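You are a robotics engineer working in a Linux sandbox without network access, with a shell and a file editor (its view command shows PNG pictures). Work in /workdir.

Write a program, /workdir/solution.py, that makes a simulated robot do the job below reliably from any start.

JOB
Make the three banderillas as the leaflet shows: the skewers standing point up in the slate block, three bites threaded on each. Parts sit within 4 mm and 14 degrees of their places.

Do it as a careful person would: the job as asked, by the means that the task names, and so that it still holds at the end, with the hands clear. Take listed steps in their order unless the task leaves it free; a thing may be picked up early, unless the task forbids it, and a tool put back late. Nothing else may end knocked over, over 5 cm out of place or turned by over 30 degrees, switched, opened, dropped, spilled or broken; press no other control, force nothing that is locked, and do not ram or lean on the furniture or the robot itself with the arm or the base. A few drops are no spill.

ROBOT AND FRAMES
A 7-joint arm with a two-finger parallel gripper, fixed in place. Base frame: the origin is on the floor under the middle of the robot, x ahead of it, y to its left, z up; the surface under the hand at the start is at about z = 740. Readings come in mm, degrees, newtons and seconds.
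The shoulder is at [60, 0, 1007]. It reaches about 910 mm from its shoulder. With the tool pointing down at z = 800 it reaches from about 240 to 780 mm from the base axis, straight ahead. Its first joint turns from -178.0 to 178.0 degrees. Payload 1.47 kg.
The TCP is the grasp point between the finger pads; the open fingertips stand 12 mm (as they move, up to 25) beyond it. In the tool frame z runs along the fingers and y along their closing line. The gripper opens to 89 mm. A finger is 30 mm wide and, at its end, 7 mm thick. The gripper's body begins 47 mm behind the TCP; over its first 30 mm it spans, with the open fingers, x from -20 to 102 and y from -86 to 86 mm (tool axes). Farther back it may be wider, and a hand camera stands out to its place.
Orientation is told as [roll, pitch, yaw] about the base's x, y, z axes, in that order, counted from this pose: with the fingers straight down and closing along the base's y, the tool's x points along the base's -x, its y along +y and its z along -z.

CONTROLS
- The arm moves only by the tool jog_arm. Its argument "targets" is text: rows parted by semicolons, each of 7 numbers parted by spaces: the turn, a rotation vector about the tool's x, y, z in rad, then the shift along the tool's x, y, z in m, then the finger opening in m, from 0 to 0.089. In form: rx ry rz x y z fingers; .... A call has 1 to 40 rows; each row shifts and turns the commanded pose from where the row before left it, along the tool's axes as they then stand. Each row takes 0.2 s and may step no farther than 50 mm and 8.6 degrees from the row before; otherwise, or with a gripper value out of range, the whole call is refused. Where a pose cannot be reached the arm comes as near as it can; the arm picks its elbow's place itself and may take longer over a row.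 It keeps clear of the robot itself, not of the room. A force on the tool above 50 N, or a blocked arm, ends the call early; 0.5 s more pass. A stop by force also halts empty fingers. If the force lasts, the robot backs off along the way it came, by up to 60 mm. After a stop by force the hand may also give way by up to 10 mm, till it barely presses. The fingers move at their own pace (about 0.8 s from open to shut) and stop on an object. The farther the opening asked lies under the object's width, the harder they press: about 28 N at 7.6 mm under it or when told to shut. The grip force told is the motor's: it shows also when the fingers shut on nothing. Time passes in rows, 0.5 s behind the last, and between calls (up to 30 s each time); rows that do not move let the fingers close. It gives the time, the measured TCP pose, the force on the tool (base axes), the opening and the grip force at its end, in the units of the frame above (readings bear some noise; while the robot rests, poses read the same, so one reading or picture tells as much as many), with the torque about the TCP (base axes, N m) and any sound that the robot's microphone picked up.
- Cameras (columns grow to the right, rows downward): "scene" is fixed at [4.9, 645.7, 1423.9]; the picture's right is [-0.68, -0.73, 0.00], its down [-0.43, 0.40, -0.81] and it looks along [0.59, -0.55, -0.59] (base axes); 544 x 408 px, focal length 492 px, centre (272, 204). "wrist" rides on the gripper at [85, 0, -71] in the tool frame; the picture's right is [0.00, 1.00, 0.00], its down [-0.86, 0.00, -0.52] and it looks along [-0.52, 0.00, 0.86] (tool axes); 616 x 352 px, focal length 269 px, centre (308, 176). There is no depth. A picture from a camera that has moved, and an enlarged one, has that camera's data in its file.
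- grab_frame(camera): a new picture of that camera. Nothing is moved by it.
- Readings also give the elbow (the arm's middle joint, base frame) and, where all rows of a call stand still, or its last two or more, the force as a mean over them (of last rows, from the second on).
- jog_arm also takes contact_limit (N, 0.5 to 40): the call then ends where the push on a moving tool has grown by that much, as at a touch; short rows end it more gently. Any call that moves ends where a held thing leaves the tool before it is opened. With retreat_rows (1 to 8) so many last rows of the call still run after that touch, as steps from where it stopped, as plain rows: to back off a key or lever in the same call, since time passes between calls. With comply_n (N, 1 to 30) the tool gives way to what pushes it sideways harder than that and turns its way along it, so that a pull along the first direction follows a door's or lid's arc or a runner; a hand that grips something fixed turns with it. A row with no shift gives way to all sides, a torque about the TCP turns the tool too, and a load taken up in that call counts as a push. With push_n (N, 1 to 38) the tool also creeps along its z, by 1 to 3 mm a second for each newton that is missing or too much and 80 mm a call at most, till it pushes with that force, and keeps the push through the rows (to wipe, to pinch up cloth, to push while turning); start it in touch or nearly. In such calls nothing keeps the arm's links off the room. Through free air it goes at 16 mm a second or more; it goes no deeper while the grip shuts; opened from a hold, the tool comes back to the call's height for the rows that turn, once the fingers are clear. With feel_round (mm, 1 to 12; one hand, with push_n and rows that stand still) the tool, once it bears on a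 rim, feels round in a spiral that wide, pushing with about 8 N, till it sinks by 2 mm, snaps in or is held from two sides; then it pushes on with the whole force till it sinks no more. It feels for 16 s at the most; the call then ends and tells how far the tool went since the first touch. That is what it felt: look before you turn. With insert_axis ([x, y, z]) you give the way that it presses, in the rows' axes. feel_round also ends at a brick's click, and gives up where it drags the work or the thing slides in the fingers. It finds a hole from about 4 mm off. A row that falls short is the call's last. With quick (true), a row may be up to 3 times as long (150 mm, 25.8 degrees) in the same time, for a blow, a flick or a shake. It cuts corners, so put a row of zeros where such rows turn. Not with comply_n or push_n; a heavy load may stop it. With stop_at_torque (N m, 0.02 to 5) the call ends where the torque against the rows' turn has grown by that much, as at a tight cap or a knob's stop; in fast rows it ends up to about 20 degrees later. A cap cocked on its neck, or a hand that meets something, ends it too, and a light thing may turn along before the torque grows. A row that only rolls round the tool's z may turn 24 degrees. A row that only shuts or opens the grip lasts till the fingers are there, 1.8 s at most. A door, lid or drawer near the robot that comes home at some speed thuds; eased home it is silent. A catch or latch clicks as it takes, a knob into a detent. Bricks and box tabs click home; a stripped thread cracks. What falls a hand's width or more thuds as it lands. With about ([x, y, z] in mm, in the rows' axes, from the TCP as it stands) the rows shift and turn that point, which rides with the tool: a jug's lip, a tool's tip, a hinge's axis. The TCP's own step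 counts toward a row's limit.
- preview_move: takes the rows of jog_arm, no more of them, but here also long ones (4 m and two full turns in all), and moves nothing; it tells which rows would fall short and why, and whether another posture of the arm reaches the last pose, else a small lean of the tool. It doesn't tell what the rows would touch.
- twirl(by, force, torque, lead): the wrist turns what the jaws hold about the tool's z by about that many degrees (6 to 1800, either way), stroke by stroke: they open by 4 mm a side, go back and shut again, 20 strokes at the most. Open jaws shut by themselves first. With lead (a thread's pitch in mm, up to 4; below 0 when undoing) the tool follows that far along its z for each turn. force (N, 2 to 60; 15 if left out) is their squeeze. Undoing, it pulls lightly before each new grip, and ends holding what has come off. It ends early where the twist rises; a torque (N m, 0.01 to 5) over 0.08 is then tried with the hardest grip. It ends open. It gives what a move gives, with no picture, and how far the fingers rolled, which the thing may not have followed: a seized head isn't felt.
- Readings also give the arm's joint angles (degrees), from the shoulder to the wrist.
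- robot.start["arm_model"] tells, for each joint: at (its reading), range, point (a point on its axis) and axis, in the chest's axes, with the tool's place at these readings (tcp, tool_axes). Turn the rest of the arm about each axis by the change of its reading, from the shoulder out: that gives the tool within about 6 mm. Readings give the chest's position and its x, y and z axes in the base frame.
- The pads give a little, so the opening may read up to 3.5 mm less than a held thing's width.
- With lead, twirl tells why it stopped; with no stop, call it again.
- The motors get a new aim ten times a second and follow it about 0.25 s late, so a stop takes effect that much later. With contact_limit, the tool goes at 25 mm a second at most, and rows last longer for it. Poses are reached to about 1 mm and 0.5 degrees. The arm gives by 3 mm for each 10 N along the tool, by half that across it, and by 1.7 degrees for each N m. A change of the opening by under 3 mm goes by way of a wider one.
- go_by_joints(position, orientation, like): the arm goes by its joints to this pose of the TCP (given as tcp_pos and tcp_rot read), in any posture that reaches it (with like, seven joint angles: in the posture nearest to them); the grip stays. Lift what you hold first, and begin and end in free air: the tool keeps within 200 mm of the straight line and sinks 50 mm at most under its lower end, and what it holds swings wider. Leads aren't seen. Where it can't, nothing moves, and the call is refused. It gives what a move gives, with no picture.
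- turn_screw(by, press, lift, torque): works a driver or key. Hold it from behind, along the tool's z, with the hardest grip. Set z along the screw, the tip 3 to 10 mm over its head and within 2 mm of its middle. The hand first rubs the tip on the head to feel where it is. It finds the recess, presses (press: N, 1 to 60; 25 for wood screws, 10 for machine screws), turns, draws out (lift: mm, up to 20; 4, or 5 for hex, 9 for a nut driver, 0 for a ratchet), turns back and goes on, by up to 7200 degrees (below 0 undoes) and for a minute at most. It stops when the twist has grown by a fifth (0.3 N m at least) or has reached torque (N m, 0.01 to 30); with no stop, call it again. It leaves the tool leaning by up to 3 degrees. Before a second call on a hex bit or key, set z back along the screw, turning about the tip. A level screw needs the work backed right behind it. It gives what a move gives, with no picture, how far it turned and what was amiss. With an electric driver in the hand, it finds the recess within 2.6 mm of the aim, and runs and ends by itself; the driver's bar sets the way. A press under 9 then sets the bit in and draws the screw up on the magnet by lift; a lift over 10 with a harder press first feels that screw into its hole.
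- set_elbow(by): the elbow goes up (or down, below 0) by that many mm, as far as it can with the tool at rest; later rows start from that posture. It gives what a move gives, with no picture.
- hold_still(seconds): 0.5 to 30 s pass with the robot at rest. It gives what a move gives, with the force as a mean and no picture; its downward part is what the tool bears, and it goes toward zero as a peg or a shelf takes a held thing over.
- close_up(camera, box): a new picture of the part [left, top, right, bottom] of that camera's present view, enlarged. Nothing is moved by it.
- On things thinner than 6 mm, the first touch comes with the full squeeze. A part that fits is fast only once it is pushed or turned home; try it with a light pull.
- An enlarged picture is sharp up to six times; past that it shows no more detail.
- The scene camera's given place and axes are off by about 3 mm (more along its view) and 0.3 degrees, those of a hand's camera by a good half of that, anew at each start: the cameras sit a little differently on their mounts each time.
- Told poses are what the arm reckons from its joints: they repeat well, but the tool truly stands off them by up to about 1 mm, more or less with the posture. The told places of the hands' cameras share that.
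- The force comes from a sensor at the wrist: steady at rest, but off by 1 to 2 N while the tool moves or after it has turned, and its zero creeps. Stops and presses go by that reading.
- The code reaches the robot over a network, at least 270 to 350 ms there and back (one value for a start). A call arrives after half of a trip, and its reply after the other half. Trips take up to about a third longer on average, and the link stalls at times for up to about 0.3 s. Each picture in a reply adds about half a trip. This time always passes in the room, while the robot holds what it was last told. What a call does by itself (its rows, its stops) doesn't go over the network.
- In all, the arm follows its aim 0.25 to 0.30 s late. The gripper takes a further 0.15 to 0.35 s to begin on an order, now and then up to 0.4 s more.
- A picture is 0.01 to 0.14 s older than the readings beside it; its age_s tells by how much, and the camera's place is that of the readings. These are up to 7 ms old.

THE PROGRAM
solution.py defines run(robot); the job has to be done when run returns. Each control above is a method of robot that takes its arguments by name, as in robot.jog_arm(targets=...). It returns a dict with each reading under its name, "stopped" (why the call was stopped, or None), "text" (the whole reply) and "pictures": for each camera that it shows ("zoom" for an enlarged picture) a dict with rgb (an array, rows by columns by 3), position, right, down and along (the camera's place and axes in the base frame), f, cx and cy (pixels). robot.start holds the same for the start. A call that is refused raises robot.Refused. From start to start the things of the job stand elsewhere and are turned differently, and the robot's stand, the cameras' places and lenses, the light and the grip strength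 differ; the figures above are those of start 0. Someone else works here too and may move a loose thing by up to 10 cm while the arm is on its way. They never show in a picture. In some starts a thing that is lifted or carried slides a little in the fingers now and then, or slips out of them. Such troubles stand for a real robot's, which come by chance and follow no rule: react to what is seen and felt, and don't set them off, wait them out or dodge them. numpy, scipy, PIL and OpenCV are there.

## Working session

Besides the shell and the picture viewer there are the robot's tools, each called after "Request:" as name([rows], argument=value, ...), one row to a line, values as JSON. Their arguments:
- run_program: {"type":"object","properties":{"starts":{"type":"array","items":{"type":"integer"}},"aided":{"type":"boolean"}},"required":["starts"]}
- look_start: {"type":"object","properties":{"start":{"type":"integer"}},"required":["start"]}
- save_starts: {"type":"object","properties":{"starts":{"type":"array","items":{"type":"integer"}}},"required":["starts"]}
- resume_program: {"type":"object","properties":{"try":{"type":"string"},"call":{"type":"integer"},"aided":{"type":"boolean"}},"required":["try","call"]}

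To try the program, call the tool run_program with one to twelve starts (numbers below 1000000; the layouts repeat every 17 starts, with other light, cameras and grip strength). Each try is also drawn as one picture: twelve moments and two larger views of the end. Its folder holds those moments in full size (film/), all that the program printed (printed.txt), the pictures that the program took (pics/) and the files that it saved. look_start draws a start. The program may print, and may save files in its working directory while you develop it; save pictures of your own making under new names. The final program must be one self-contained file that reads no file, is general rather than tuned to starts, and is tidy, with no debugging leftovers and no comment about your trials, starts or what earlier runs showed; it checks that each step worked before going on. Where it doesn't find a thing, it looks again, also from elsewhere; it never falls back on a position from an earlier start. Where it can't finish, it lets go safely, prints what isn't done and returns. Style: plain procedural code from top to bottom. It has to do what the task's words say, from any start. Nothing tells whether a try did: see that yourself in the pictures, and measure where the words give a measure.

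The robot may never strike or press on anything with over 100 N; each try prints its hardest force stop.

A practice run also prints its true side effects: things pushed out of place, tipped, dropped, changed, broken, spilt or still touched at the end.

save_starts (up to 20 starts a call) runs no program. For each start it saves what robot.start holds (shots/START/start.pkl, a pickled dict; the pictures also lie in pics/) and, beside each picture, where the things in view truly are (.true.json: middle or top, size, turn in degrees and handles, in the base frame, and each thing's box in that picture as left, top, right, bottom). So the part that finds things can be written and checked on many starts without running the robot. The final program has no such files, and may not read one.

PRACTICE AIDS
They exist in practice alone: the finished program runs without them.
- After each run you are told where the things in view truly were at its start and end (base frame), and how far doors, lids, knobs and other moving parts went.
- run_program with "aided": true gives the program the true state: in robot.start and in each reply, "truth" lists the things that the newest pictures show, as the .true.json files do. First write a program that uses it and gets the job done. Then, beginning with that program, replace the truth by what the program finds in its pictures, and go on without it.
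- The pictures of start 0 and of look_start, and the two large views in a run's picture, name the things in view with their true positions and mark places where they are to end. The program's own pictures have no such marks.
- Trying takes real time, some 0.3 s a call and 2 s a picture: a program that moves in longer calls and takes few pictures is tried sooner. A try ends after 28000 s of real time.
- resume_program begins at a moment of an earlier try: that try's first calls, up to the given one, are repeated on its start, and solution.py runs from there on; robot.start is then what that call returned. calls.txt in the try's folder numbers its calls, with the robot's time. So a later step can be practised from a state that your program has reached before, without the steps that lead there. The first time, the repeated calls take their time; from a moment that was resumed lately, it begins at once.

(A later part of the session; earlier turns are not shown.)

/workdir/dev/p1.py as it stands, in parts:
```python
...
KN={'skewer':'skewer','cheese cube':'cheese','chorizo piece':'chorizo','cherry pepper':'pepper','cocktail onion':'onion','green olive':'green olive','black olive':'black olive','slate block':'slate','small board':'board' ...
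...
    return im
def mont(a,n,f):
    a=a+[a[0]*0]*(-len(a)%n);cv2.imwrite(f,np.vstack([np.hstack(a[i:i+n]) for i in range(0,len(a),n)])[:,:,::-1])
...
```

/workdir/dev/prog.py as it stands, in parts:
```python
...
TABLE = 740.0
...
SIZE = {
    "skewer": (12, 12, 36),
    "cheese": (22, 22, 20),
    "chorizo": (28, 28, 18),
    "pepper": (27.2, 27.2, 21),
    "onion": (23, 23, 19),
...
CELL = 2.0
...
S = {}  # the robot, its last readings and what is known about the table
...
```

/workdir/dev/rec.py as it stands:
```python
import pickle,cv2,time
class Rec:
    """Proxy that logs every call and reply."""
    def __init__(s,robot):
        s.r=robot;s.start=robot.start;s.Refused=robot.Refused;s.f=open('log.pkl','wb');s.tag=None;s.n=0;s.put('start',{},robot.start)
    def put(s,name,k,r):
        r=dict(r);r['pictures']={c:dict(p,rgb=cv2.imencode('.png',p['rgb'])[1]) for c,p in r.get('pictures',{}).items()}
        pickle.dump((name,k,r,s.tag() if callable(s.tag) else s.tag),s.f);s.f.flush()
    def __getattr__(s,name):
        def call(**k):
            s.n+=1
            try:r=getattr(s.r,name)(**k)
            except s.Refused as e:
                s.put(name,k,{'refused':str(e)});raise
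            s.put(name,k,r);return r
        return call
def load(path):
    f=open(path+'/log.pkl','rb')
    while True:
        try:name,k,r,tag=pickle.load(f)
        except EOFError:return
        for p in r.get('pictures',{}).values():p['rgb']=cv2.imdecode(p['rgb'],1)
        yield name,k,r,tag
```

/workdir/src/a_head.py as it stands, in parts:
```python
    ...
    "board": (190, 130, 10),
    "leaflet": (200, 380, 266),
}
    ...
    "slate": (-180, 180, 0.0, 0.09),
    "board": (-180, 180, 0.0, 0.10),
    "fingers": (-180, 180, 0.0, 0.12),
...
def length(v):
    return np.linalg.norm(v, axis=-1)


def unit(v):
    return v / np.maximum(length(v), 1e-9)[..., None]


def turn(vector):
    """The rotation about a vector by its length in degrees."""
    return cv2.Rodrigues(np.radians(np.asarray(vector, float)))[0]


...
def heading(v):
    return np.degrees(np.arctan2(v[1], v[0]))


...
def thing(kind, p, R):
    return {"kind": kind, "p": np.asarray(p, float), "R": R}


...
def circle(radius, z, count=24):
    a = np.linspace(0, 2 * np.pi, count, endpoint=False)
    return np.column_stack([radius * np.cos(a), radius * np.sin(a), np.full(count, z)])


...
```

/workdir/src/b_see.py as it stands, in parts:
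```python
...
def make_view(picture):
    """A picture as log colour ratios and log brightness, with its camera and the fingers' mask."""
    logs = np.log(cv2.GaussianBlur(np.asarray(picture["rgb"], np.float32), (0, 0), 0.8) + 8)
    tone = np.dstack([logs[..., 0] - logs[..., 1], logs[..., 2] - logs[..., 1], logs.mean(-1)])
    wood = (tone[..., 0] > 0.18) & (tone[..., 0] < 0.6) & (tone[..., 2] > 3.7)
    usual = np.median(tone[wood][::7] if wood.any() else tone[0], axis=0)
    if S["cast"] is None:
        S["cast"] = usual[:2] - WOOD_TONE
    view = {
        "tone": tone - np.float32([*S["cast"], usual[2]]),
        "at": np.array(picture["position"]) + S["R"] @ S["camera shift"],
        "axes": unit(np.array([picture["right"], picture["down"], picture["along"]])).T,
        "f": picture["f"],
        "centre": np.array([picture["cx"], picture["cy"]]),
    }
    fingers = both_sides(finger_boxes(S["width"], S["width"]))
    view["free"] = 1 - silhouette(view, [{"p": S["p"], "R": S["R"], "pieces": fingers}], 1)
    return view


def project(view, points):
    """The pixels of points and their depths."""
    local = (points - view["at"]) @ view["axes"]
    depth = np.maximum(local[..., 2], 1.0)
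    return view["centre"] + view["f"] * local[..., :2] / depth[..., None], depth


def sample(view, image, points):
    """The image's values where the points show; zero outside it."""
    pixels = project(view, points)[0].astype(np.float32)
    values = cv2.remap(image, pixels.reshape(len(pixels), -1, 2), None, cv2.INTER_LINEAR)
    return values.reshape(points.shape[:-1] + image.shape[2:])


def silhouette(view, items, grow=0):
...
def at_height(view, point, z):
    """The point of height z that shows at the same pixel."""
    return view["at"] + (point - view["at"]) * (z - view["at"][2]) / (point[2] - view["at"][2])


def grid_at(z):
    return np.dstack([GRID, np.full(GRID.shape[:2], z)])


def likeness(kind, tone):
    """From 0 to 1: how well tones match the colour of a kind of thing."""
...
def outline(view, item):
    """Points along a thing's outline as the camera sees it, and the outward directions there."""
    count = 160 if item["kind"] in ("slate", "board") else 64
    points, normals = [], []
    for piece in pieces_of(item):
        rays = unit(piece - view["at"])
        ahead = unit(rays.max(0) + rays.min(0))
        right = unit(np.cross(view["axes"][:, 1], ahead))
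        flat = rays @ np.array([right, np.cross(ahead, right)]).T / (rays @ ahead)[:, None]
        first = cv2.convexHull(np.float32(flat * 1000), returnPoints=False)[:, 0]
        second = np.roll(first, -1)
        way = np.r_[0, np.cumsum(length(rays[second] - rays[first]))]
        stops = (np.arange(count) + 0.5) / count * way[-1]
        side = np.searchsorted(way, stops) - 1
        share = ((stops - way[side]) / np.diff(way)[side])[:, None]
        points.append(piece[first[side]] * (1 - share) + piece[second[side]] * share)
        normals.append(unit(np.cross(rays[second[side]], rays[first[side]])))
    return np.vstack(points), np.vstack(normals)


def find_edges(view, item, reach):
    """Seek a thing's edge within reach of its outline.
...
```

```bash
    found = points, normals, offsets[rows, best] + between * step, weight, pixel
    return [values[free[:, 11:16].all(1)] for values in found]


def fit(views, item, spread, frame=EYE, reaches=(5, 4, 3, 2, 1.2, 0.8)):
    """Move a thing till its outline lies on the pictures' edges.

    spread tells how far it may shift along and turn about the frame's axes. The result's "match",
    from 0 to 1, tells how much of its outline was found.
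    """
    spread = np.array(spread, float)
    moved, fitted = np.zeros(6), dict(item)
    for reach in reaches:
        edges = zip(*(find_edges(view, fitted, reach) for view in views))
        points, normals, offsets, weight, pixel = (np.concatenate(values) for values in edges)
        if len(points) < 16:
            return dict(item, match=0.0)
        slope = np.hstack([normals @ frame, np.radians(np.cross(points - fitted["p"], normals)) @ frame])
        slope *= spread
        change = np.zeros(6)
        for scale in (1.0, 0.5, 0.3, 0.3):
            misfit = (offsets - slope @ change) / np.maximum(scale * reach, 0.6 * pixel)
            weighted = slope.T * weight / (1 + misfit ** 2) ** 2 / (0.3 + pixel ** 2)
            change = np.linalg.solve(weighted @ slope + np.eye(6), weighted @ offsets - moved)
        moved += change
        fitted["p"] = item["p"] + frame @ (moved * spread)[:3]
        fitted["R"] = turn(frame @ (moved * spread)[3:]) @ item["R"]
    misfit = (offsets - slope @ change) / np.maximum(0.5, pixel)
    fitted["match"] = float(np.sum(weight * np.exp(-misfit ** 2)) / max(len(points), 45))
    return fitted


def find_hole(view, part, reach):
    """The middle of a bite's hole on the end toward the camera, and how plain it is (0 to 1)."""
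    facing = unit(view["at"] - part["p"]) @ part["R"][:, 2]
    end = np.sign(facing) * SIZE[part["kind"]][2] / 2
    rims = [(2.3, end)] if part["kind"] == "cheese" else [(2.5, end - 1.5 * np.sign(end)), (4, end)]
    span = np.arange(-reach, reach + 0.01, 0.2)
    shifts = np.array([(x, y, 0) for x in span for y in span])
    plain = 0
    for radius, z in rims:
        inner, outer = (part["p"] + (shifts[:, None] + circle(radius + k, z)) @ part["R"].T
                        for k in (-0.35, 0.35))
        step = (sample(view, view["tone"], outer) - sample(view, view["tone"], inner))[..., 2]
        plain = plain + np.tanh(step / 0.15).mean(1) / len(rims)
    best = np.argmax(plain)
    return part["p"] + part["R"] @ (shifts[best] + [0, 0, end]), plain[best] * (abs(facing) > 0.35)


def resting(kind, view, spot, base, yaw, lying):
    """A part that shows at this spot, standing or lying at the height base."""
    R = turn([0, 0, yaw]) @ turn([0, 90 * lying, 0])
    return thing(kind, at_height(view, spot, base + SIZE[kind][0 if lying else 2] / 2), R)


def identify(view, kind, spot):
    """The pose in which a part of this kind best explains what shows at a spot."""
    guesses = []
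    for base in {float(ground(spot, margin)) for margin in (-12, 12)}:
        if kind == "skewer":
            shafts = at_height(view, spot, base + 6) + np.stack(
                [circle(r, 0, 360) for r in range(6, 100, 3)], axis=1)
            yaw = np.argmax(likeness(kind, sample(view, view["tone"], shafts)).mean(1))
            guesses += [resting(kind, view, spot + turn([0, 0, yaw])[:, 0] * along, base, yaw, True)
                        for along in (-8, 0, 8)]
        else:
            standing = (0, 30, 60) if kind in SQUARE else (0,)
            guesses += [resting(kind, view, spot, base, yaw, False) for yaw in standing]
            guesses += [resting(kind, view, spot, base, yaw, True) for yaw in range(0, 180, 30)]
    fits = [fit([view], guess, (8, 8, 0, 0, 0, 30)) for guess in guesses]
    for part in fits:
        upright = abs(part["R"][2, 2]) > 0.7
        foot = part["p"][2] - SIZE[kind][2 if upright else 0] / 2
        borne = ground(part["p"], -2) - 1 < foot < ground(part["p"], 2) + 1
        part["merit"] = part["match"] - 0.3 * (not borne)
        if kind != "skewer" and abs(unit(view["at"] - part["p"]) @ part["R"][:, 2]) > 0.45:
            part["merit"] += 0.6 * (find_hole(view, part, 1.0)[1] - 0.4)
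    return max(fits, key=lambda part: part["merit"])


def table_map(views, z, measure):
    """The mean over the views of a measure of tone on each cell at height z; zero if unseen."""
    cells = grid_at(z)
    seen = [sample(view, view["free"], cells) for view in views]
    total = sum(free * sample(view, np.float32(measure(view["tone"])), cells)
                for view, free in zip(views, seen))
    return total / np.maximum(sum(seen), 1)


def best_rectangle(evidence, size, yaws, open_back=False):
    """Score, middle and yaw of the rectangle with most evidence inside it and least round it."""
    coarse = cv2.blur(evidence, (3, 3))[::2, ::2]
    half, rim = np.array(size[:2]) / 2, 14
    span = np.arange(-52, 53) * 2 * CELL
    cells = np.dstack(np.meshgrid(span, span))
    found = []
    for yaw in yaws:
        local = cells @ turn([0, 0, yaw])[:2, :2]
        beyond = (abs(local) - half).max(-1)
        inside, around = beyond < 0, (beyond > 0) & (beyond < rim)
        if open_back:
            around &= local[..., 0] < 0
        kernel = np.float32(0.6 * inside / inside.sum() - 0.4 * around / around.sum())
        scores = cv2.filter2D(coarse, -1, kernel, borderType=cv2.BORDER_CONSTANT)
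        _, score, _, (column, row) = cv2.minMaxLoc(scores)
        found.append((score, GRID[2 * row, 2 * column], yaw))
    return max(found, key=lambda entry: entry[0])


def find_slabs(views, kind, most):
    """The slate block or the boards in these views."""
    def measure(tone):
        bright = tone[..., 2] > 0.42
        return 2 * likeness(kind, tone) * (bright if kind == "board" else ~bright) - 1

    size, slabs = SIZE[kind], []
    evidence = table_map(views, TABLE + size[2], measure)
    for _ in range(most + 2):
        score, middle, yaw = best_rectangle(evidence, size, range(0, 180, 4))
        if score < 0.3 or len(slabs) == most:
            break
        slab = thing(kind, [*middle, TABLE + size[2] / 2], turn([0, 0, yaw]))
        slab = fit(views, slab, (15, 15, 0, 0, 0, 10), reaches=(14, 10, 6, 4, 2, 1.5))
        local = (grid_at(0) - slab["p"]) @ slab["R"]
        evidence[(abs(local[..., :2]) < np.array(size[:2]) / 2).all(-1)] = -1
        if slab["match"] > 0.35:
            slabs.append(slab)
    return slabs


def find_leaflet(views):
    """The leaflet's stand, from the long edge on which it meets the table."""
    evidence = table_map(views, TABLE, lambda tone: 1 - 2 * likeness("wood", tone))
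    evidence[ground(grid_at(TABLE), 5) > TABLE] = -1
    depth, width, height = SIZE["leaflet"]
    score, middle, yaw = best_rectangle(evidence, (24, width), range(-30, 31), open_back=True)
    R = turn([0, 0, yaw])
    p = np.array([*middle, TABLE + height / 2]) + R[:, 0] * (depth / 2 - 12)
    return [thing("leaflet", p, R)] if score > 0.5 else []


def likely_spots(view, kinds, known):
    """Spots that have the colour and size of a part and that no known thing explains, best first."""
    cells = grid_at(TABLE + 12)
    unexplained = view["free"] * (1 - silhouette(view, known, 2))
    seen = cv2.erode(sample(view, view["free"], cells), np.ones((9, 9), np.uint8))
    spots = []
    for kind in kinds:
        like = likeness(kind, view["tone"]) * unexplained
        if kind == "black olive":
            like *= view["tone"][..., 2] < -0.1
        like = sample(view, np.float32(like), cells)
        blur = SIZE[kind][0] / CELL / 4
        blob = cv2.GaussianBlur(like, (0, 0), blur) - cv2.GaussianBlur(like, (0, 0), 4 * blur)
        peaks = (blob == cv2.dilate(blob, np.ones((15, 15), np.uint8))) & (blob * seen > 0.22)
        spots += [(blob[cell], kind, cells[cell]) for cell in zip(*np.nonzero(peaks))]
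    return sorted(spots, key=lambda spot: -spot[0])

E
cat > dev/build.py <<'E'
import glob,sys
src=''.join(open(f).read() for f in sorted(glob.glob('/workdir/src/*.py')))
open('/workdir/dev/prog.py','w').write(src)
if 'final' in sys.argv:open('/workdir/solution.py','w').write(src)
if 'dev' in sys.argv:open('/workdir/solution.py','w').write(src+open('/workdir/dev/wrap.py').read())
E
cat > dev/p1.py <<'E'
import sys,time;sys.path.insert(0,'dev')
from rec import load
from prog import *
import prog
KN={'skewer':'skewer','cheese cube':'cheese','chorizo piece':'chorizo','cherry pepper':'pepper','cocktail onion':'onion','green olive':'green olive','black olive':'black olive','slate block':'slate','small board':'board'}
def views(s,shift=np.zeros(3)):
    S.update(cast=None,boards=[],slate=None);S['camera shift']=shift;out=[];T={}
    for n,k,r,tag in load(f'runs/014_start{s}'):
        if 'tcp_pos' in r:S.update(p=np.array(r['tcp_pos']),R=Rotation.from_euler('xyz',r['tcp_rot'],degrees=True).as_matrix()@DOWNWARD,width=r['width'])
        for t in r.get('truth',[]):T[t['name'],tuple(t['centre'])]=t
        if n in('grab_frame','close_up'):
            if tag=='survey' and not any(o['tag']=='survey' for o in out):S['cast']=None
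            p=list(r['pictures'].values())[0];v=make_view(p);v.update(tag=tag,n=n,rgb=p['rgb'],p=S['p'],R=S['R'],w=S['width'],k=k);out.append(v)
    return out,list(T.values())
def draw(v,items,col=(0,255,255),im=None):
    im=v['rgb'].copy() if im is None else im
    for it in items:
        for u in project(v,outline(v,it)[0] if it['kind']!='leaflet' else points_of([it]))[0]:
            if abs(u).max()<2000:cv2.circle(im,(int(round(u[0])),int(round(u[1]))),1,col,-1)
    return im
def mont(a,n,f):
    a=a+[a[0]*0]*(-len(a)%n);cv2.imwrite(f,np.vstack([np.hstack(a[i:i+n]) for i in range(0,len(a),n)])[:,:,::-1])
STARTS=(20,24,25,26,29,30,32,33)
if __name__=='__main__':
  ims=[]
  for s in STARTS:
    V,T=views(s);sv=[v for v in V if v['tag']=='survey'];t0=time.time()
    if s==20:print([(v['k'],v['f'],v['centre']) for v in V[:4]]);print([t for t in T if t['name'] not in KN])
    sl=find_slabs(sv,'slate',1);S['slate']=sl[0];S['boards']=find_slabs(sv,'board',3);L=find_leaflet(sv)
    print('---',s,round(time.time()-t0,1),[(l['p'].round(),round(heading(l['R'][:,0]))) for l in L],[(t['centre'],t['yaw']) for t in T if t['name'] not in KN])
    for b in sl+S['boards']:
        t=min(T,key=lambda t:length(t['centre']-b['p']));print('  ',b['kind'],(b['p']-t['centre']).round(1),round((heading(b['R'][:,0])-t['yaw']+90)%180-90,1),round(b['match'],2),end='')
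    print();hit=set();fp=[];lo=1
    for v in sv:
        for sc,k,p in likely_spots(v,list(SIZE)[:7],L):
            ok=[i for i,t in enumerate(T) if KN.get(t['name'])==k and length(t['centre']-p)<(65 if k=='skewer' else 22)]
            hit|=set(ok)
            if not ok:fp.append((k,round(float(sc),2),min(T,key=lambda t:length(t['centre']-p))['name']))
    print('   missed',[(t['name'],t['centre']) for i,t in enumerate(T) if i not in hit and t['size'][0]<40],'false',fp)
    ims+=[draw(v,sl+S['boards']+L) for v in sv[::-1]]
  mont(ims[:9],3,'pics/a.png')
E
python dev/build.py; python dev/p1.py
```

```text
[({'camera': 'wrist', 'box': [154, 176, 462, 352]}, 537.3, array([308.,   0.])), ({'camera': 'wrist', 'box': [205, 176, 411, 294]}, 801.4, array([308.,   0.])), ({'camera': 'wrist'}, 268.6, array([308., 176.])), ({'camera': 'wrist', 'box': [252.8555358973124, 21.37873642090166, 398.12045272566274, 104.38726032281612]}, 1139.3, array([233.8, 655.7]))]
[{'name': 'leaflet', 'centre': [891.0, -7.0, 873.0], 'size': [420.0, 193.0, 265.0], 'yaw': -89.0, 'tilt': 0, 'foot_top_z': [740.0, 1005.0]}]
--- 20 1.8 [(array([ 896., -116.,  873.]), 0)] [([891.0, -7.0, 873.0], -89.0)]
   slate [-1.4  2.2  0. ] 0.2 0.66   board [-0.7  2.5  0. ] -0.0 0.89   board [-1.7  1.8  0. ] -0.1 0.63   board [131.7 -56.6  -5. ] 23.8 0.43
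   missed [] false [('green olive', 0.63, 'cherry pepper'), ('black olive', 0.53, 'cherry pepper'), ('skewer', 0.52, 'cheese cube'), ('skewer', 0.5, 'cheese cube'), ('skewer', 0.48, 'cheese cube'), ('onion', 0.4, 'cherry pepper'), ('onion', 0.4, 'cherry pepper'), ('cheese', 0.34, 'skewer'), ('chorizo', 0.32, 'cherry pepper'), ('cheese', 0.29, 'green olive'), ('onion', 0.29, 'cherry pepper'), ('chorizo', 0.29, 'cherry pepper'), ('onion', 0.28, 'cherry pepper'), ('skewer', 0.27, 'green olive'), ('cheese', 0.26, 'cherry pepper'), ('cheese', 0.22, 'green olive'), ('skewer', 0.22, 'cocktail onion'), ('skewer', 0.52, 'cheese cube'), ('skewer', 0.51, 'cherry pepper'), ('skewer', 0.5, 'cheese cube'), ('skewer', 0.5, 'cheese cube'), ('skewer', 0.48, 'cheese cube'), ('cheese', 0.39, 'skewer'), ('onion', 0.39, 'cherry pepper'), ('onion', 0.38, 'cherry pepper'), ('onion', 0.29, 'skewer'), ('onion', 0.28, 'cherry pepper'), ('onion', 0.28, 'skewer'), ('chorizo', 0.27, 'cherry pepper'), ('skewer', 0.27, 'cocktail onion'), ('chorizo', 0.25, 'cherry pepper'), ('onion', 0.25, 'skewer'), ('cheese', 0.24, 'green olive'), ('black olive', 0.24, 'skewer'), ('onion', 0.23, 'skewer'), ('black olive', 0.23, 'skewer'), ('skewer', 0.48, 'cheese cube'), ('skewer', 0.47, 'cheese cube'), ('onion', 0.45, 'cherry pepper'), ('onion', 0.43, 'cocktail onion'), ('cheese', 0.37, 'skewer'), ('onion', 0.28, 'cherry pepper'), ('black olive', 0.28, 'small board'), ('skewer', 0.28, 'green olive'), ('cheese', 0.26, 'green olive'), ('black olive', 0.26, 'small board'), ('pepper', 0.25, 'chorizo piece'), ('chorizo', 0.25, 'cherry pepper'), ('black olive', 0.24, 'cherry pepper'), ('onion', 0.22, 'cherry pepper'), ('skewer', 0.22, 'green olive')]
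--- 24 1.5 [(array([916., 296., 873.]), 0)] [([913.0, 272.0, 873.0], -89.0)]
   slate [0.6 1.4 0. ] 0.3 0.68   board [-1.1  1.9  0. ] 0.2 0.62
   missed [] false [('skewer', 0.56, 'cheese cube'), ('skewer', 0.43, 'cheese cube'), ('onion', 0.38, 'black olive'), ('onion', 0.38, 'black olive'), ('onion', 0.38, 'black olive'), ('chorizo', 0.29, 'cherry pepper'), ('cheese', 0.28, 'skewer'), ('skewer', 0.27, 'green olive'), ('skewer', 0.27, 'green olive'), ('cheese', 0.22, 'skewer'), ('onion', 0.63, 'skewer'), ('skewer', 0.61, 'cheese cube'), ('skewer', 0.54, 'cheese cube'), ('skewer', 0.4, 'cheese cube'), ('skewer', 0.33, 'green olive'), ('cheese', 0.31, 'green olive'), ('skewer', 0.31, 'cheese cube'), ('skewer', 0.3, 'green olive'), ('chorizo', 0.29, 'cherry pepper'), ('cheese', 0.28, 'skewer'), ('skewer', 0.28, 'black olive'), ('skewer', 0.27, 'green olive'), ('onion', 0.27, 'cheese cube'), ('chorizo', 0.24, 'cherry pepper'), ('cheese', 0.24, 'skewer'), ('skewer', 0.24, 'green olive'), ('skewer', 0.23, 'green olive'), ('black olive', 0.23, 'black olive'), ('cheese', 0.23, 'green olive'), ('skewer', 0.6, 'cheese cube'), ('onion', 0.59, 'skewer'), ('skewer', 0.53, 'cheese cube'), ('skewer', 0.46, 'cheese cube'), ('skewer', 0.33, 'cheese cube'), ('cheese', 0.32, 'green olive'), ('skewer', 0.28, 'green olive'), ('skewer', 0.27, 'green olive'), ('chorizo', 0.25, 'cherry pepper'), ('onion', 0.24, 'cheese cube'), ('cheese', 0.22, 'green olive')]
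--- 25 1.5 [(array([868., 532., 873.]), 0)] [([864.0, 359.0, 873.0], -88.0)]
   slate [2.6 1.9 0. ] 0.2 0.76   board [2.2 0.9 0. ] -0.2 0.94   board [2.  3.3 0. ] -0.1 0.76   board [139.6 -34.3  -1. ] -8.2 0.57
   missed [] false [('black olive', 0.62, 'leaflet'), ('onion', 0.54, 'skewer'), ('skewer', 0.52, 'cheese cube'), ('skewer', 0.5, 'cheese cube'), ('skewer', 0.5, 'cheese cube'), ('onion', 0.46, 'leaflet'), ('skewer', 0.46, 'cheese cube'), ('cheese', 0.45, 'green olive'), ('skewer', 0.42, 'cheese cube'), ('onion', 0.39, 'green olive'), ('onion', 0.37, 'chorizo piece'), ('cheese', 0.31, 'leaflet'), ('black olive', 0.31, 'green olive'), ('skewer', 0.31, 'green olive'), ('skewer', 0.3, 'leaflet'), ('chorizo', 0.3, 'cherry pepper'), ('onion', 0.29, 'green olive'), ('skewer', 0.29, 'green olive'), ('green olive', 0.26, 'green olive'), ('skewer', 0.26, 'green olive'), ('black olive', 0.24, 'leaflet'), ('skewer', 0.24, 'green olive'), ('cheese', 0.24, 'skewer'), ('cheese', 0.23, 'green olive'), ('cheese', 0.23, 'skewer'), ('black olive', 0.69, 'skewer'), ('skewer', 0.57, 'cheese cube'), ('onion', 0.54, 'skewer'), ('skewer', 0.51, 'cheese cube'), ('skewer', 0.47, 'cheese cube'), ('cheese', 0.45, 'leaflet'), ('cheese', 0.43, 'green olive'), ('skewer', 0.41, 'cheese cube'), ('skewer', 0.39, 'cheese cube'), ('skewer', 0.33, 'leaflet'), ('skewer', 0.31, 'green olive'), ('skewer', 0.3, 'green olive'), ('skewer', 0.29, 'green olive'), ('skewer', 0.28, 'green olive'), ('black olive', 0.27, 'green olive'), ('cheese', 0.26, 'green olive'), ('black olive', 0.26, 'green olive'), ('chorizo', 0.26, 'cherry pepper'), ('skewer', 0.25, 'green olive'), ('cheese', 0.25, 'skewer'), ('cheese', 0.25, 'skewer'), ('chorizo', 0.25, 'cherry pepper'), ('cheese', 0.25, 'green olive'), ('green olive',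 0.25, 'green olive'), ('onion', 0.23, 'chorizo piece'), ('green olive', 0.23, 'leaflet'), ('green olive', 0.23, 'cheese cube'), ('black olive', 0.22, 'leaflet'), ('black olive', 0.71, 'green olive'), ('skewer', 0.62, 'skewer'), ('onion', 0.58, 'skewer'), ('skewer', 0.55, 'cheese cube'), ('skewer', 0.52, 'cheese cube'), ('cheese', 0.49, 'leaflet'), ('cheese', 0.49, 'green olive'), ('skewer', 0.42, 'cheese cube'), ('skewer', 0.42, 'cheese cube'), ('skewer', 0.38, 'cheese cube'), ('pepper', 0.38, 'chorizo piece'), ('green olive', 0.34, 'green olive'), ('green olive', 0.31, 'leaflet'), ('black olive', 0.29, 'leaflet'), ('black olive', 0.29, 'green olive'), ('skewer', 0.29, 'leaflet'), ('chorizo', 0.28, 'cherry pepper'), ('cheese', 0.28, 'green olive'), ('skewer', 0.28, 'green olive'), ('black olive', 0.28, 'chorizo piece'), ('chorizo', 0.27, 'cherry pepper'), ('cheese', 0.27, 'skewer'), ('skewer', 0.27, 'green olive'), ('skewer', 0.26, 'green olive'), ('skewer', 0.26, 'green olive'), ('skewer', 0.25, 'green olive'), ('black olive', 0.25, 'leaflet'), ('skewer', 0.23, 'green olive'), ('skewer', 0.23, 'green olive'), ('cheese', 0.23, 'green olive')]
--- 26 1.7 [(array([1016.,  119.,  873.]), -3)] [([878.0, 179.0, 873.0], -93.0)]
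   slate [2.4 0.  0. ] -0.1 0.72   board [ 1.1 -0.8  0. ] -0.2 0.82   board [0.7 2.5 0. ] -0.3 0.78   board [115.6 -82.4  -4. ] -89.2 0.48
   missed [] false [('skewer', 0.72, 'leaflet'), ('skewer', 0.7, 'skewer'), ('black olive', 0.56, 'cocktail onion'), ('onion', 0.51, 'leaflet'), ('cheese', 0.45, 'black olive'), ('cheese', 0.43, 'cocktail onion'), ('onion', 0.41, 'black olive'), ('cheese', 0.39, 'leaflet'), ('cheese', 0.39, 'skewer'), ('green olive', 0.35, 'skewer'), ('skewer', 0.33, 'leaflet'), ('skewer', 0.31, 'black olive'), ('skewer', 0.31, 'green olive'), ('onion', 0.31, 'leaflet'), ('cheese', 0.3, 'skewer'), ('skewer', 0.3, 'cocktail onion'), ('cheese', 0.29, 'green olive'), ('cheese', 0.29, 'green olive'), ('cheese', 0.29, 'skewer'), ('skewer', 0.28, 'green olive'), ('green olive', 0.28, 'black olive'), ('skewer', 0.27, 'green olive'), ('onion', 0.27, 'skewer'), ('onion', 0.27, 'skewer'), ('black olive', 0.26, 'slate block'), ('black olive', 0.26, 'cocktail onion'), ('green olive', 0.26, 'leaflet'), ('skewer', 0.26, 'green olive'), ('green olive', 0.26, 'cocktail onion'), ('chorizo', 0.26, 'leaflet'), ('pepper', 0.25, 'skewer'), ('chorizo', 0.25, 'skewer'), ('chorizo', 0.25, 'cherry pepper'), ('pepper', 0.25, 'leaflet'), ('cheese', 0.23, 'leaflet'), ('black olive', 0.22, 'leaflet'), ('black olive', 0.22, 'black olive'), ('black olive', 0.22, 'slate block'), ('skewer', 0.72, 'leaflet'), ('skewer', 0.56, 'cheese cube'), ('black olive', 0.55, 'black olive'), ('cheese', 0.45, 'cocktail onion'), ('cheese', 0.45, 'black olive'), ('onion', 0.4, 'skewer'), ('cheese', 0.38, 'leaflet'), ('cheese', 0.34, 'skewer'), ('cheese', 0.34, 'skewer'), ('skewer', 0.33, 'black olive'), ('onion', 0.32, 'leaflet'), ('onion', 0.31, 'skewer'), ('skewer', 0.3, 'green olive'), ('green olive',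 0.3, 'cocktail onion'), ('skewer', 0.3, 'cocktail onion'), ('chorizo', 0.29, 'cherry pepper'), ('skewer', 0.28, 'green olive'), ('cheese', 0.28, 'green olive'), ('skewer', 0.28, 'green olive'), ('green olive', 0.28, 'black olive'), ('skewer', 0.28, 'green olive'), ('skewer', 0.27, 'green olive'), ('chorizo', 0.26, 'cherry pepper'), ('pepper', 0.25, 'leaflet'), ('onion', 0.25, 'skewer'), ('chorizo', 0.25, 'leaflet'), ('black olive', 0.24, 'black olive'), ('black olive', 0.23, 'leaflet'), ('cheese', 0.23, 'skewer'), ('cheese', 0.23, 'green olive'), ('cheese', 0.22, 'green olive'), ('skewer', 0.72, 'leaflet'), ('skewer', 0.7, 'leaflet'), ('green olive', 0.56, 'cheese cube'), ('skewer', 0.49, 'cheese cube'), ('cheese', 0.45, 'leaflet'), ('onion', 0.44, 'skewer'), ('onion', 0.43, 'skewer'), ('cheese', 0.42, 'leaflet'), ('cheese', 0.38, 'skewer'), ('onion', 0.32, 'leaflet'), ('black olive', 0.31, 'cocktail onion'), ('skewer', 0.31, 'leaflet'), ('skewer', 0.3, 'green olive'), ('cheese', 0.3, 'green olive'), ('onion', 0.29, 'leaflet'), ('onion', 0.25, 'cheese cube')]
--- 29 1.5 [(array([1016.,  196.,  873.]), 0)] [([876.0, 237.0, 873.0], -89.0)]
   slate [0.6 0.9 0. ] -0.1 0.67   board [0.  1.2 0. ] 0.1 0.73   board [0.1 1.5 0. ] 0.3 0.77   board [109.7 -43.1  -5. ] -12.2 0.45
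   missed [('chorizo piece', [363.0, -29.0, 749.0])] false [('skewer', 0.71, 'leaflet'), ('black olive', 0.53, 'cheese cube'), ('onion', 0.5, 'leaflet'), ('skewer', 0.5, 'cheese cube'), ('onion', 0.49, 'cherry pepper'), ('skewer', 0.48, 'cheese cube'), ('cheese', 0.43, 'cheese cube'), ('cheese', 0.43, 'cheese cube'), ('cheese', 0.42, 'leaflet'), ('cheese', 0.34, 'skewer'), ('green olive', 0.33, 'leaflet'), ('skewer', 0.31, 'cheese cube'), ('cheese', 0.3, 'skewer'), ('skewer', 0.3, 'green olive'), ('skewer', 0.29, 'cheese cube'), ('black olive', 0.28, 'leaflet'), ('pepper', 0.27, 'leaflet'), ('green olive', 0.27, 'cheese cube'), ('onion', 0.26, 'leaflet'), ('chorizo', 0.25, 'leaflet'), ('black olive', 0.25, 'leaflet'), ('cheese', 0.24, 'skewer'), ('chorizo', 0.24, 'cherry pepper'), ('chorizo', 0.24, 'cherry pepper'), ('onion', 0.24, 'cherry pepper'), ('cheese', 0.24, 'leaflet'), ('green olive', 0.23, 'cheese cube'), ('onion', 0.23, 'skewer'), ('black olive', 0.23, 'cheese cube'), ('skewer', 0.23, 'skewer'), ('skewer', 0.72, 'leaflet'), ('black olive', 0.62, 'cheese cube'), ('skewer', 0.53, 'cheese cube'), ('skewer', 0.5, 'cheese cube'), ('skewer', 0.48, 'cheese cube'), ('onion', 0.48, 'green olive'), ('skewer', 0.47, 'cheese cube'), ('cheese', 0.45, 'cheese cube'), ('cheese', 0.45, 'cherry pepper'), ('onion', 0.4, 'skewer'), ('cheese', 0.38, 'leaflet'), ('onion', 0.34, 'skewer'), ('cheese', 0.34, 'skewer'), ('cheese', 0.34, 'skewer'), ('chorizo', 0.3, 'cherry pepper'), ('skewer', 0.3, 'cheese cube'), ('skewer', 0.3, 'cherry pepper'), ('skewer', 0.3, 'green olive'), ('cheese', 0.29, 'green olive'), ('skewer', 0.28, 'green olive'), ('pepper', 0.28, 'leaflet'), ('cheese', 0.27, 'skewer'), ('skewer', 0.26, 'green olive'), ('chorizo', 0.26, 'leaflet'), ('onion', 0.26, 'leaflet'),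 ('skewer', 0.26, 'leaflet'), ('black olive', 0.24, 'cheese cube'), ('green olive', 0.24, 'cherry pepper'), ('green olive', 0.24, 'cheese cube'), ('onion', 0.23, 'skewer'), ('onion', 0.23, 'skewer'), ('skewer', 0.7, 'leaflet'), ('skewer', 0.69, 'leaflet'), ('black olive', 0.6, 'cheese cube'), ('skewer', 0.5, 'cheese cube'), ('cheese', 0.46, 'leaflet'), ('skewer', 0.45, 'cheese cube'), ('cheese', 0.44, 'leaflet'), ('onion', 0.44, 'skewer'), ('cheese', 0.44, 'cheese cube'), ('cheese', 0.41, 'skewer'), ('onion', 0.33, 'leaflet'), ('green olive', 0.33, 'cheese cube'), ('skewer', 0.32, 'leaflet'), ('pepper', 0.29, 'leaflet'), ('onion', 0.29, 'leaflet'), ('black olive', 0.29, 'green olive'), ('skewer', 0.28, 'green olive'), ('skewer', 0.27, 'green olive'), ('black olive', 0.26, 'cheese cube'), ('skewer', 0.26, 'cheese cube'), ('onion', 0.26, 'leaflet'), ('black olive', 0.26, 'cheese cube'), ('cheese', 0.24, 'green olive')]
--- 30 1.5 [(array([904., 401., 873.]), -2)] [([895.0, 237.0, 873.0], -91.0)]
   slate [-1.6 -1.6  0. ] 0.0 0.55   board [-2.7  3.8  0. ] -0.1 0.67   board [-2.1  0.4  0. ] -0.6 0.64   board [141.   21.7  -6. ] 69.6 0.44
   missed [] false [('black olive', 0.55, 'leaflet'), ('skewer', 0.54, 'cheese cube'), ('skewer', 0.49, 'cocktail onion'), ('cheese', 0.43, 'black olive'), ('onion', 0.43, 'skewer'), ('onion', 0.43, 'skewer'), ('onion', 0.42, 'skewer'), ('skewer', 0.42, 'cheese cube'), ('onion', 0.4, 'skewer'), ('cheese', 0.36, 'leaflet'), ('skewer', 0.32, 'black olive'), ('onion', 0.3, 'cheese cube'), ('black olive', 0.3, 'leaflet'), ('skewer', 0.3, 'leaflet'), ('skewer', 0.29, 'green olive'), ('green olive', 0.29, 'black olive'), ('skewer', 0.28, 'green olive'), ('cheese', 0.28, 'green olive'), ('black olive', 0.28, 'black olive'), ('cheese', 0.28, 'green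 olive'), ('skewer', 0.27, 'green olive'), ('pepper', 0.26, 'chorizo piece'), ('chorizo', 0.25, 'cherry pepper'), ('cheese', 0.25, 'chorizo piece'), ('green olive', 0.23, 'leaflet'), ('black olive', 0.65, 'black olive'), ('skewer', 0.5, 'cheese cube'), ('skewer', 0.49, 'cheese cube'), ('cheese', 0.49, 'black olive'), ('skewer', 0.48, 'cheese cube'), ('cheese', 0.47, 'leaflet'), ('onion', 0.44, 'skewer'), ('skewer', 0.38, 'cocktail onion'), ('skewer', 0.33, 'leaflet'), ('skewer', 0.31, 'green olive'), ('skewer', 0.31, 'green olive'), ('skewer', 0.31, 'black olive'), ('cheese', 0.3, 'chorizo piece'), ('pepper', 0.29, 'chorizo piece'), ('cheese', 0.28, 'green olive'), ('chorizo', 0.28, 'cherry pepper'), ('green olive', 0.26, 'black olive'), ('cheese', 0.26, 'skewer'), ('green olive', 0.25, 'leaflet'), ('black olive', 0.24, 'leaflet'), ('cheese', 0.24, 'skewer'), ('chorizo', 0.23, 'cherry pepper'), ('black olive', 0.23, 'black olive'), ('cheese', 0.22, 'green olive'), ('cheese', 0.22, 'green olive'), ('skewer', 0.49, 'cheese cube'), ('cheese', 0.49, 'leaflet'), ('skewer', 0.46, 'cheese cube'), ('onion', 0.34, 'skewer'), ('green olive', 0.33, 'leaflet'), ('skewer', 0.32, 'green olive'), ('black olive', 0.32, 'leaflet'), ('cheese', 0.31, 'skewer'), ('chorizo', 0.3, 'cherry pepper'), ('cheese', 0.29, 'green olive'), ('skewer', 0.28, 'green olive'), ('black olive', 0.28, 'leaflet'), ('skewer', 0.26, 'leaflet')]
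--- 32 1.5 [(array([908., 139., 873.]), 2)] [([902.0, 160.0, 873.0], -88.0)]
   slate [-1.1 -0.2  0. ] -0.4 0.86   board [-2.   0.7  0. ] 0.1 0.78   board [-2.6 -1.2  0. ] 0.2 0.73
   missed [] false [('skewer', 0.52, 'cheese cube'), ('skewer', 0.5, 'cheese cube'), ('skewer', 0.48, 'cheese cube'), ('skewer', 0.36, 'cheese cube'), ('onion', 0.35, 'skewer'), ('chorizo', 0.32, 'cherry pepper'), ('chorizo', 0.3, 'cherry pepper'), ('cheese', 0.26, 'skewer'), ('cheese', 0.25, 'skewer'), ('cheese', 0.24, 'skewer'), ('cheese', 0.23, 'skewer'), ('skewer', 0.49, 'cheese cube'), ('skewer', 0.47, 'cheese cube'), ('skewer', 0.39, 'cheese cube'), ('skewer', 0.37, 'cheese cube'), ('cheese', 0.32, 'skewer'), ('onion', 0.29, 'skewer'), ('cheese', 0.29, 'skewer'), ('cheese', 0.27, 'skewer'), ('skewer', 0.25, 'green olive'), ('chorizo', 0.24, 'cherry pepper'), ('cheese', 0.23, 'skewer'), ('skewer', 0.52, 'cheese cube'), ('skewer', 0.48, 'cheese cube'), ('skewer', 0.48, 'cheese cube'), ('skewer', 0.46, 'cheese cube'), ('onion', 0.37, 'green olive'), ('cheese', 0.35, 'skewer'), ('cheese', 0.3, 'skewer'), ('black olive', 0.29, 'small board'), ('cheese', 0.23, 'green olive'), ('chorizo', 0.23, 'cherry pepper'), ('onion', 0.22, 'skewer')]
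--- 33 1.3 [(array([884., 188., 873.]), 0)] [([877.0, 204.0, 873.0], -92.0)]
   slate [3.3 2.8 0. ] 0.5 0.64   board [3.  4.1 0. ] 0.4 0.66
   missed [] false [('skewer', 0.35, 'cheese cube'), ('green olive', 0.34, 'cheese cube'), ('skewer', 0.31, 'green olive'), ('cheese', 0.3, 'green olive'), ('skewer', 0.29, 'green olive'), ('cheese', 0.27, 'skewer'), ('skewer', 0.27, 'green olive'), ('cheese', 0.25, 'green olive'), ('skewer', 0.25, 'green olive'), ('cheese', 0.24, 'skewer'), ('chorizo', 0.23, 'cherry pepper'), ('skewer', 0.69, 'cheese cube'), ('onion', 0.58, 'skewer'), ('skewer', 0.47, 'cheese cube'), ('skewer', 0.37, 'cocktail onion'), ('cheese', 0.31, 'skewer'), ('cheese', 0.3, 'skewer'), ('skewer', 0.28, 'green olive'), ('skewer', 0.28, 'green olive'), ('skewer', 0.27, 'green olive'), ('skewer', 0.25, 'green olive'), ('cheese', 0.25, 'green olive'), ('skewer', 0.25, 'green olive'), ('skewer', 0.25, 'green olive'), ('cheese', 0.25, 'skewer'), ('onion', 0.24, 'cheese cube'), ('cheese', 0.23, 'green olive'), ('green olive', 0.23, 'cheese cube'), ('green olive', 0.68, 'cheese cube'), ('onion', 0.57, 'skewer'), ('skewer', 0.56, 'skewer'), ('skewer', 0.55, 'cheese cube'), ('skewer', 0.43, 'cheese cube'), ('cheese', 0.36, 'skewer'), ('green olive', 0.3, 'cheese cube'), ('cheese', 0.28, 'skewer'), ('cheese', 0.26, 'green olive'), ('skewer', 0.25, 'green olive'), ('skewer', 0.24, 'green olive'), ('skewer', 0.24, 'green olive'), ('chorizo', 0.22, 'cherry pepper')]
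```

```bash
cd /workdir; cat > dev/ed.py <<'E'
import glob,re
def sub(old,new,count=1):
    hits=[f for f in sorted(glob.glob('/workdir/src/*.py')) if old in open(f).read()]
    assert hits,('not found',old[:60])
    if count==1:assert len(hits)==1 and open(hits[0]).read().count(old)==1,('ambiguous',old[:60])
    for f in hits:
        s=open(f).read();open(f,'w').write(s.replace(old,new))
def func(name,new):
    for f in sorted(glob.glob('/workdir/src/*.py')):
        s=open(f).read();m=re.search(r'^def %s\(.*?(?=^\S|\Z)'%name,s,re.S|re.M)
        if m:
            tail='\n\n\n' if m.end()<len(s) else '\n\n'
            open(f,'w').write(s[:m.start()]+(new.strip('\n')+tail if new.strip() else '')+s[m.end():]);return
    raise KeyError(name)
E
cat > /tmp/e.py <<'E'
import sys;sys.path.insert(0,'/workdir/dev')
from ed import *
sub('(200, 380, 266)','(193, 420, 265)')
sub('''    "board": (-180, 180, 0.0, 0.10),''','''    "board": (-180, 180, 0.0, 0.17),
    "leaflet": (-180, 180, 0.0, 0.17),''')
sub('np.array([picture["cx"], picture["cy"]]),','np.array([picture["cx"], picture["cy"]]) - 0.5,')
sub('count = 160 if item["kind"] in ("slate", "board") else 64','count = 160 if item["kind"] in ("slate", "board", "leaflet") else 64')
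sub('''    seen = [sample(view, view["free"], cells) for view in views]
''','''    seen = [sample(view, view["free"] * (1 - silhouette(view, S["leaflet"])), cells) for view in views]
''')
func('find_leaflet','''
def find_leaflet(views):
    """The leaflet's stand, from the long edge on which it meets the table."""
    evidence = table_map(views, TABLE, lambda tone: 2 * likeness("leaflet", tone) - 1)
    depth, width, height = SIZE["leaflet"]
    score, middle, yaw = best_rectangle(evidence, (24, width), range(-30, 31), open_back=True)
    if score < 0.5:
        return []
    R = turn([0, 0, yaw])
    stand = thing("leaflet", [*middle, TABLE + height / 2] + R[:, 0] * (depth / 2 - 12), R)
    return [fit(views, stand, (6, 10, 0, 0, 0, 1), reaches=(12, 8, 5, 3))]
''')
func('likely_spots','''
def likely_spots(view, kinds, known):
    """Spots with the colour and size of a part that no known thing explains, best first.

    Each comes with the kinds that it might be.
    """
    cells = grid_at(TABLE + 12)
    unexplained = view["free"] * (1 - silhouette(view, known, 2))
    blobs = []
    for kind in kinds:
        like = likeness(kind, view["tone"]) * unexplained
        if kind == "black olive":
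            like *= view["tone"][..., 2] < -0.1
        like = sample(view, np.float32(like), cells)
        blur = SIZE[kind][0] / CELL / 4
        blobs.append(cv2.GaussianBlur(like, (0, 0), blur) - cv2.GaussianBlur(like, (0, 0), 4 * blur))
    seen = cv2.erode(sample(view, view["free"], cells), np.ones((11, 11), np.uint8))
    best = np.max(blobs, axis=0)
    peaks = (best == cv2.dilate(best, np.ones((15, 15), np.uint8))) & (best * seen > 0.22)
    return [(cells[cell], [kind for kind, blob in zip(kinds, blobs) if blob[cell] > 0.1])
            for cell in sorted(zip(*np.nonzero(peaks)), key=lambda cell: -best[cell])]
''')
E
python /tmp/e.py; python dev/build.py
python - <<'E'
s=open('/workdir/dev/p1.py').read()
s=s[:s.index("if __name__")].replace("boards=[],slate=None","boards=[],slate=None,leaflet=[]")+'''
def scene(V):
    sv=[v for v in V if v['tag']=='survey'];S['leaflet']=find_leaflet(sv);S['slate']=find_slabs(sv,'slate',1)[0];S['boards']=find_slabs(sv,'board',3);return sv
if __name__=='__main__':
  ims=[]
  for s in STARTS:
    V,T=views(s);sv=scene(V);print('---',s,end='')
    for b in S['leaflet']+[S['slate']]+S['boards']:
        t=min(T,key=lambda t:length(t['centre']-b['p']));print('  ',b['kind'][0],(b['p']-t['centre']).round(1)[:2],round((heading(b['R'][:,0])-t['yaw']+45)%90-45,1),round(b['match'],2),end='')
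    print();hit=set();fp=[];lo=1
    for v in sv:
        for p,ks in likely_spots(v,list(SIZE)[:7],S['leaflet']):
            ok=[i for i,t in enumerate(T) if KN.get(t['name']) in ks and length(t['centre']-p)<(65 if t['name']=='skewer' else 22)]
            hit|=set(ok)
            if not ok:fp.append('/'.join(k[:3] for k in ks))
    print('   missed',[(t['name'],t['centre']) for i,t in enumerate(T) if i not in hit and t['size'][0]<40],'false',fp)
    ims+=[draw(v,[S['slate']]+S['boards']+S['leaflet']) for v in sv[::-1]]
  mont(ims[:6],3,'pics/a.png')
'''
open('/workdir/dev/p1.py','w').write(s)
E
python dev/p1.py
cat > dev/p2.py <<'E'
from p1 import *
ims=[];res={}
for s in STARTS:
    V,T=views(s);scene(V)
    for v in V:
        if v['tag'][0] not in('far','near'):continue
        t=v['tag'][1];k=KN[t['name']];c=np.array(t['centre'])
        if k=='skewer':c=c+44*turn([0,0,t['yaw']])[:,0]
        if sample(v,v['free'],c[None]+circle(12,0)).min()<.5:continue
        t0=time.time();f=identify(v,k,at_height(v,c,752.));e=f['p']-c
        ly=abs(f['R'][2,2])<.5;tl=45<t['tilt']<135
        h=find_hole(v,f,1.)[1] if k!='skewer' else 0
        res.setdefault(k,[]).append((f['match'],f['merit'],length(e),time.time()-t0,h if not ly else np.nan))
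        if ly!=tl or length(e)>5 or f['match']<.6:
            print(s,k,v['tag'][0],e.round(1),ly,tl,round(f['match'],2),round(f['merit'],2));ims.append(draw(v,[f]))
for k,r in res.items():print(k,len(r),np.nanmin(r,0).round(2),np.nanmean(r,0).round(2))
if ims:mont(ims[:9],3,'pics/a.png')
E
python dev/p2.py 2>&1 | tail -40
```

```text
--- 20   l [-2.8  1.8] -0.3 0.77   s [-2.   1.3] 0.3 0.76   b [-1.4  1.7] -0.1 0.88   b [-2.3  0.7] -0.1 0.66
   missed [] false ['ske', 'oni', 'oni', 'oni', 'oni', 'bla', 'bla', 'bla']
--- 24   l [-1.3 -1.7] -0.2 0.88   s [0.2 0.4] 0.3 0.67   b [-0.2 -0.1] 0.1 0.56   b [-2.1  1. ] -0.1 0.66
   missed [] false ['oni', 'ske/oni']
--- 25   l [ 2.8 -0.4] -0.2 0.87   s [2.3 1. ] 0.2 0.85   b [1.4 0.1] -0.2 0.95   b [1.6 0.3] -0.2 0.85
   missed [] false []
--- 26   l [ 2.9 -0.9] -0.3 0.91   s [ 1.6 -0.2] -0.1 0.72   b [ 0.5 -1.5] -0.3 0.82   b [0.3 1.5] -0.3 0.79
   missed [] false ['bla', 'bla']
--- 29   l [-1.2 -0.3] -0.2 0.88   s [-0.2  0.3] -0.1 0.78   b [-0.5 -0. ] -0.0 0.78   b [-0.6  0.9] 0.3 0.79
   missed [('chorizo piece', [363.0, -29.0, 749.0])] false ['oni', 'bla']
--- 30   l [-1.1  0.1] -0.3 0.89   s [-1.8 -2.6] -0.0 0.55   b [-3.1  2.7] -0.1 0.69   b [-2.6 -0.3] -0.6 0.63
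   missed [] false []
--- 32   l [-1.2 -1. ] -0.0 0.8   s [-2.  -1.1] -0.4 0.79   b [-2.8  0.1] 0.1 0.74   b [-3.2 -2.5] 0.1 0.66
   missed [('cocktail onion', [389.0, 91.0, 749.0])] false ['bla']
--- 33   l [4.6 0.8] 0.3 0.83   s [2.6 1.8] 0.4 0.73   b [2.2 2.5] 0.4 0.71   b [1.7 3.5] -0.4 0.83
   missed [] false ['che/oni', 'che/oni', 'ske']
25 onion near [1.1 2.1 0.5] False False 0.5 0.56
25 pepper near [1.  1.3 0.5] False False 0.41 0.62
26 black olive far [ 2.9 -0.9  0.5] False False 0.49 0.69
26 pepper far [ 0.6 -1.4  0.5] False False 0.54 0.76
26 green olive far [1.6 1.2 0. ] False False 0.58 0.86
26 onion far [ 2.8 -0.9  0.5] False False 0.56 0.69
26 pepper far [ 0.4 -0.4  0.5] False False 0.48 0.71
26 green olive near [ 1.5 -1.7  1. ] True True 0.6 0.6
29 pepper far [-2.  -1.2  0.5] False False 0.58 0.8
29 black olive far [-0.6 -0.4  0.5] False False 0.52 0.8
29 pepper far [0.1 0.7 0.5] False False 0.59 0.84
29 onion far [-1.4  0.6  0.5] False False 0.49 0.62
29 green olive near [ -1.6   1.6 -10. ] False False 0.82 0.5
30 chorizo far [-4.2  1.6  1. ] True True 0.49 0.41
30 pepper far [-2.5  1.4  3.6] True False 0.64 0.64
30 black olive far [-1.3 -0.6  0.5] False False 0.55 0.69
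30 pepper far [-1.3 -1.5  0.5] False False 0.58 0.84
30 onion far [-1.1 -1.3  0.5] False False 0.57 0.71
30 chorizo near [-1.1 -0.8  1. ] True True 0.5 0.5
30 black olive near [-2.2 -2.1  0.5] False False 0.48 0.58
32 pepper far [-3.3 -0.4  0.5] False False 0.55 0.77
32 skewer far [-4.  -3.5  0. ] True True 0.83 0.83
32 pepper far [-2.  -1.5  0.5] False False 0.56 0.84
32 chorizo far [-2.4 -2.   5. ] True False 0.39 0.39
32 black olive far [-1.  -1.9  0.5] False False 0.51 0.78
32 pepper near [-1.7 -1.8  0.5] False False 0.43 0.45
32 black olive near [-2.1 -1.9  0.5] False False 0.55 0.72
33 green olive far [2.8 1.  0. ] False False 0.58 0.81
33 pepper far [2.3 1.8 0.5] False False 0.57 0.85
33 chorizo far [0.9 1.2 0. ] False False 0.47 0.58
33 black olive far [3.1 2.8 0.5] False False 0.52 0.82
33 pepper far [2.1 2.2 0.5] False False 0.56 0.84
33 cheese near [1.  1.3 0. ] False False 0.55 0.91
skewer 24 [0.7  0.7  0.45 0.02  nan] [0.81 0.81 2.85 0.02  nan]
black olive 12 [0.46 0.52 0.85 0.02 0.43] [0.53 0.68 2.32 0.03 0.71]
cheese 21 [0.55 0.6  0.7  0.03 1.  ] [0.78 1.05 2.25 0.04 1.  ]
pepper 18 [0.41 0.45 0.72 0.03 0.44] [0.56 0.77 2.7  0.03 0.77]
green olive 19 [0.56 0.5  0.64 0.03 0.37] [0.66 0.75 2.85 0.03 0.75]
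chorizo 7 [0.39 0.39 1.28 0.03 0.58] [0.49 0.55 3.3  0.03 0.61]
onion 11 [0.45 0.56 1.07 0.03 0.5 ] [0.63 0.75 2.3  0.03 0.58]
```

```bash
cd /workdir; cat > dev/p3.py <<'E'
from p1 import *
import pickle
D=[]
for s in STARTS:
    V,T=views(s);scene(V)
    for v in V:
        if v['tag'][0] not in('far','near'):continue
        t=v['tag'][1];k=KN[t['name']];c=np.array(t['centre'])
        if k=='skewer':c=c+44*turn([0,0,t['yaw']])[:,0]
        if sample(v,v['free'],c[None]+circle(12,0)).min()<.5:continue
        f=identify(v,k,at_height(v,c,752.));ly=abs(f['R'][2,2])<.5
        u,z=project(v,f['p']);sc=v['f']/z;M=np.array([[7.5/sc,0,150-u[0]*7.5/sc],[0,7.5/sc,150-u[1]*7.5/sc]])
        im=cv2.warpAffine(v['rgb'],M,(300,300),flags=cv2.INTER_CUBIC)
        P,N,o,w,_=find_edges(v,f,1.2)
        for a in project(v,P)[0]:cv2.circle(im,tuple((M@[*a,1]).round().astype(int).tolist()),1,(0,255,255),-1)
        for a in project(v,P+N*o[:,None])[0]:cv2.circle(im,tuple((M@[*a,1]).round().astype(int).tolist()),1,(0,0,255),-1)
        D.append((k,ly,abs(unit(v['at']-f['p'])@f['R'][:,2]),im))
ims=[]
for k in('chorizo','pepper','onion','green olive','black olive','cheese'):
    d=sorted([x for x in D if x[0]==k],key=lambda x:x[2]);ims+=[d[0][3],d[len(d)//3][3],d[-1][3]]
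mont(ims,6,'pics/a.png')
E
python dev/p3.py
```

```text
(no output)
```

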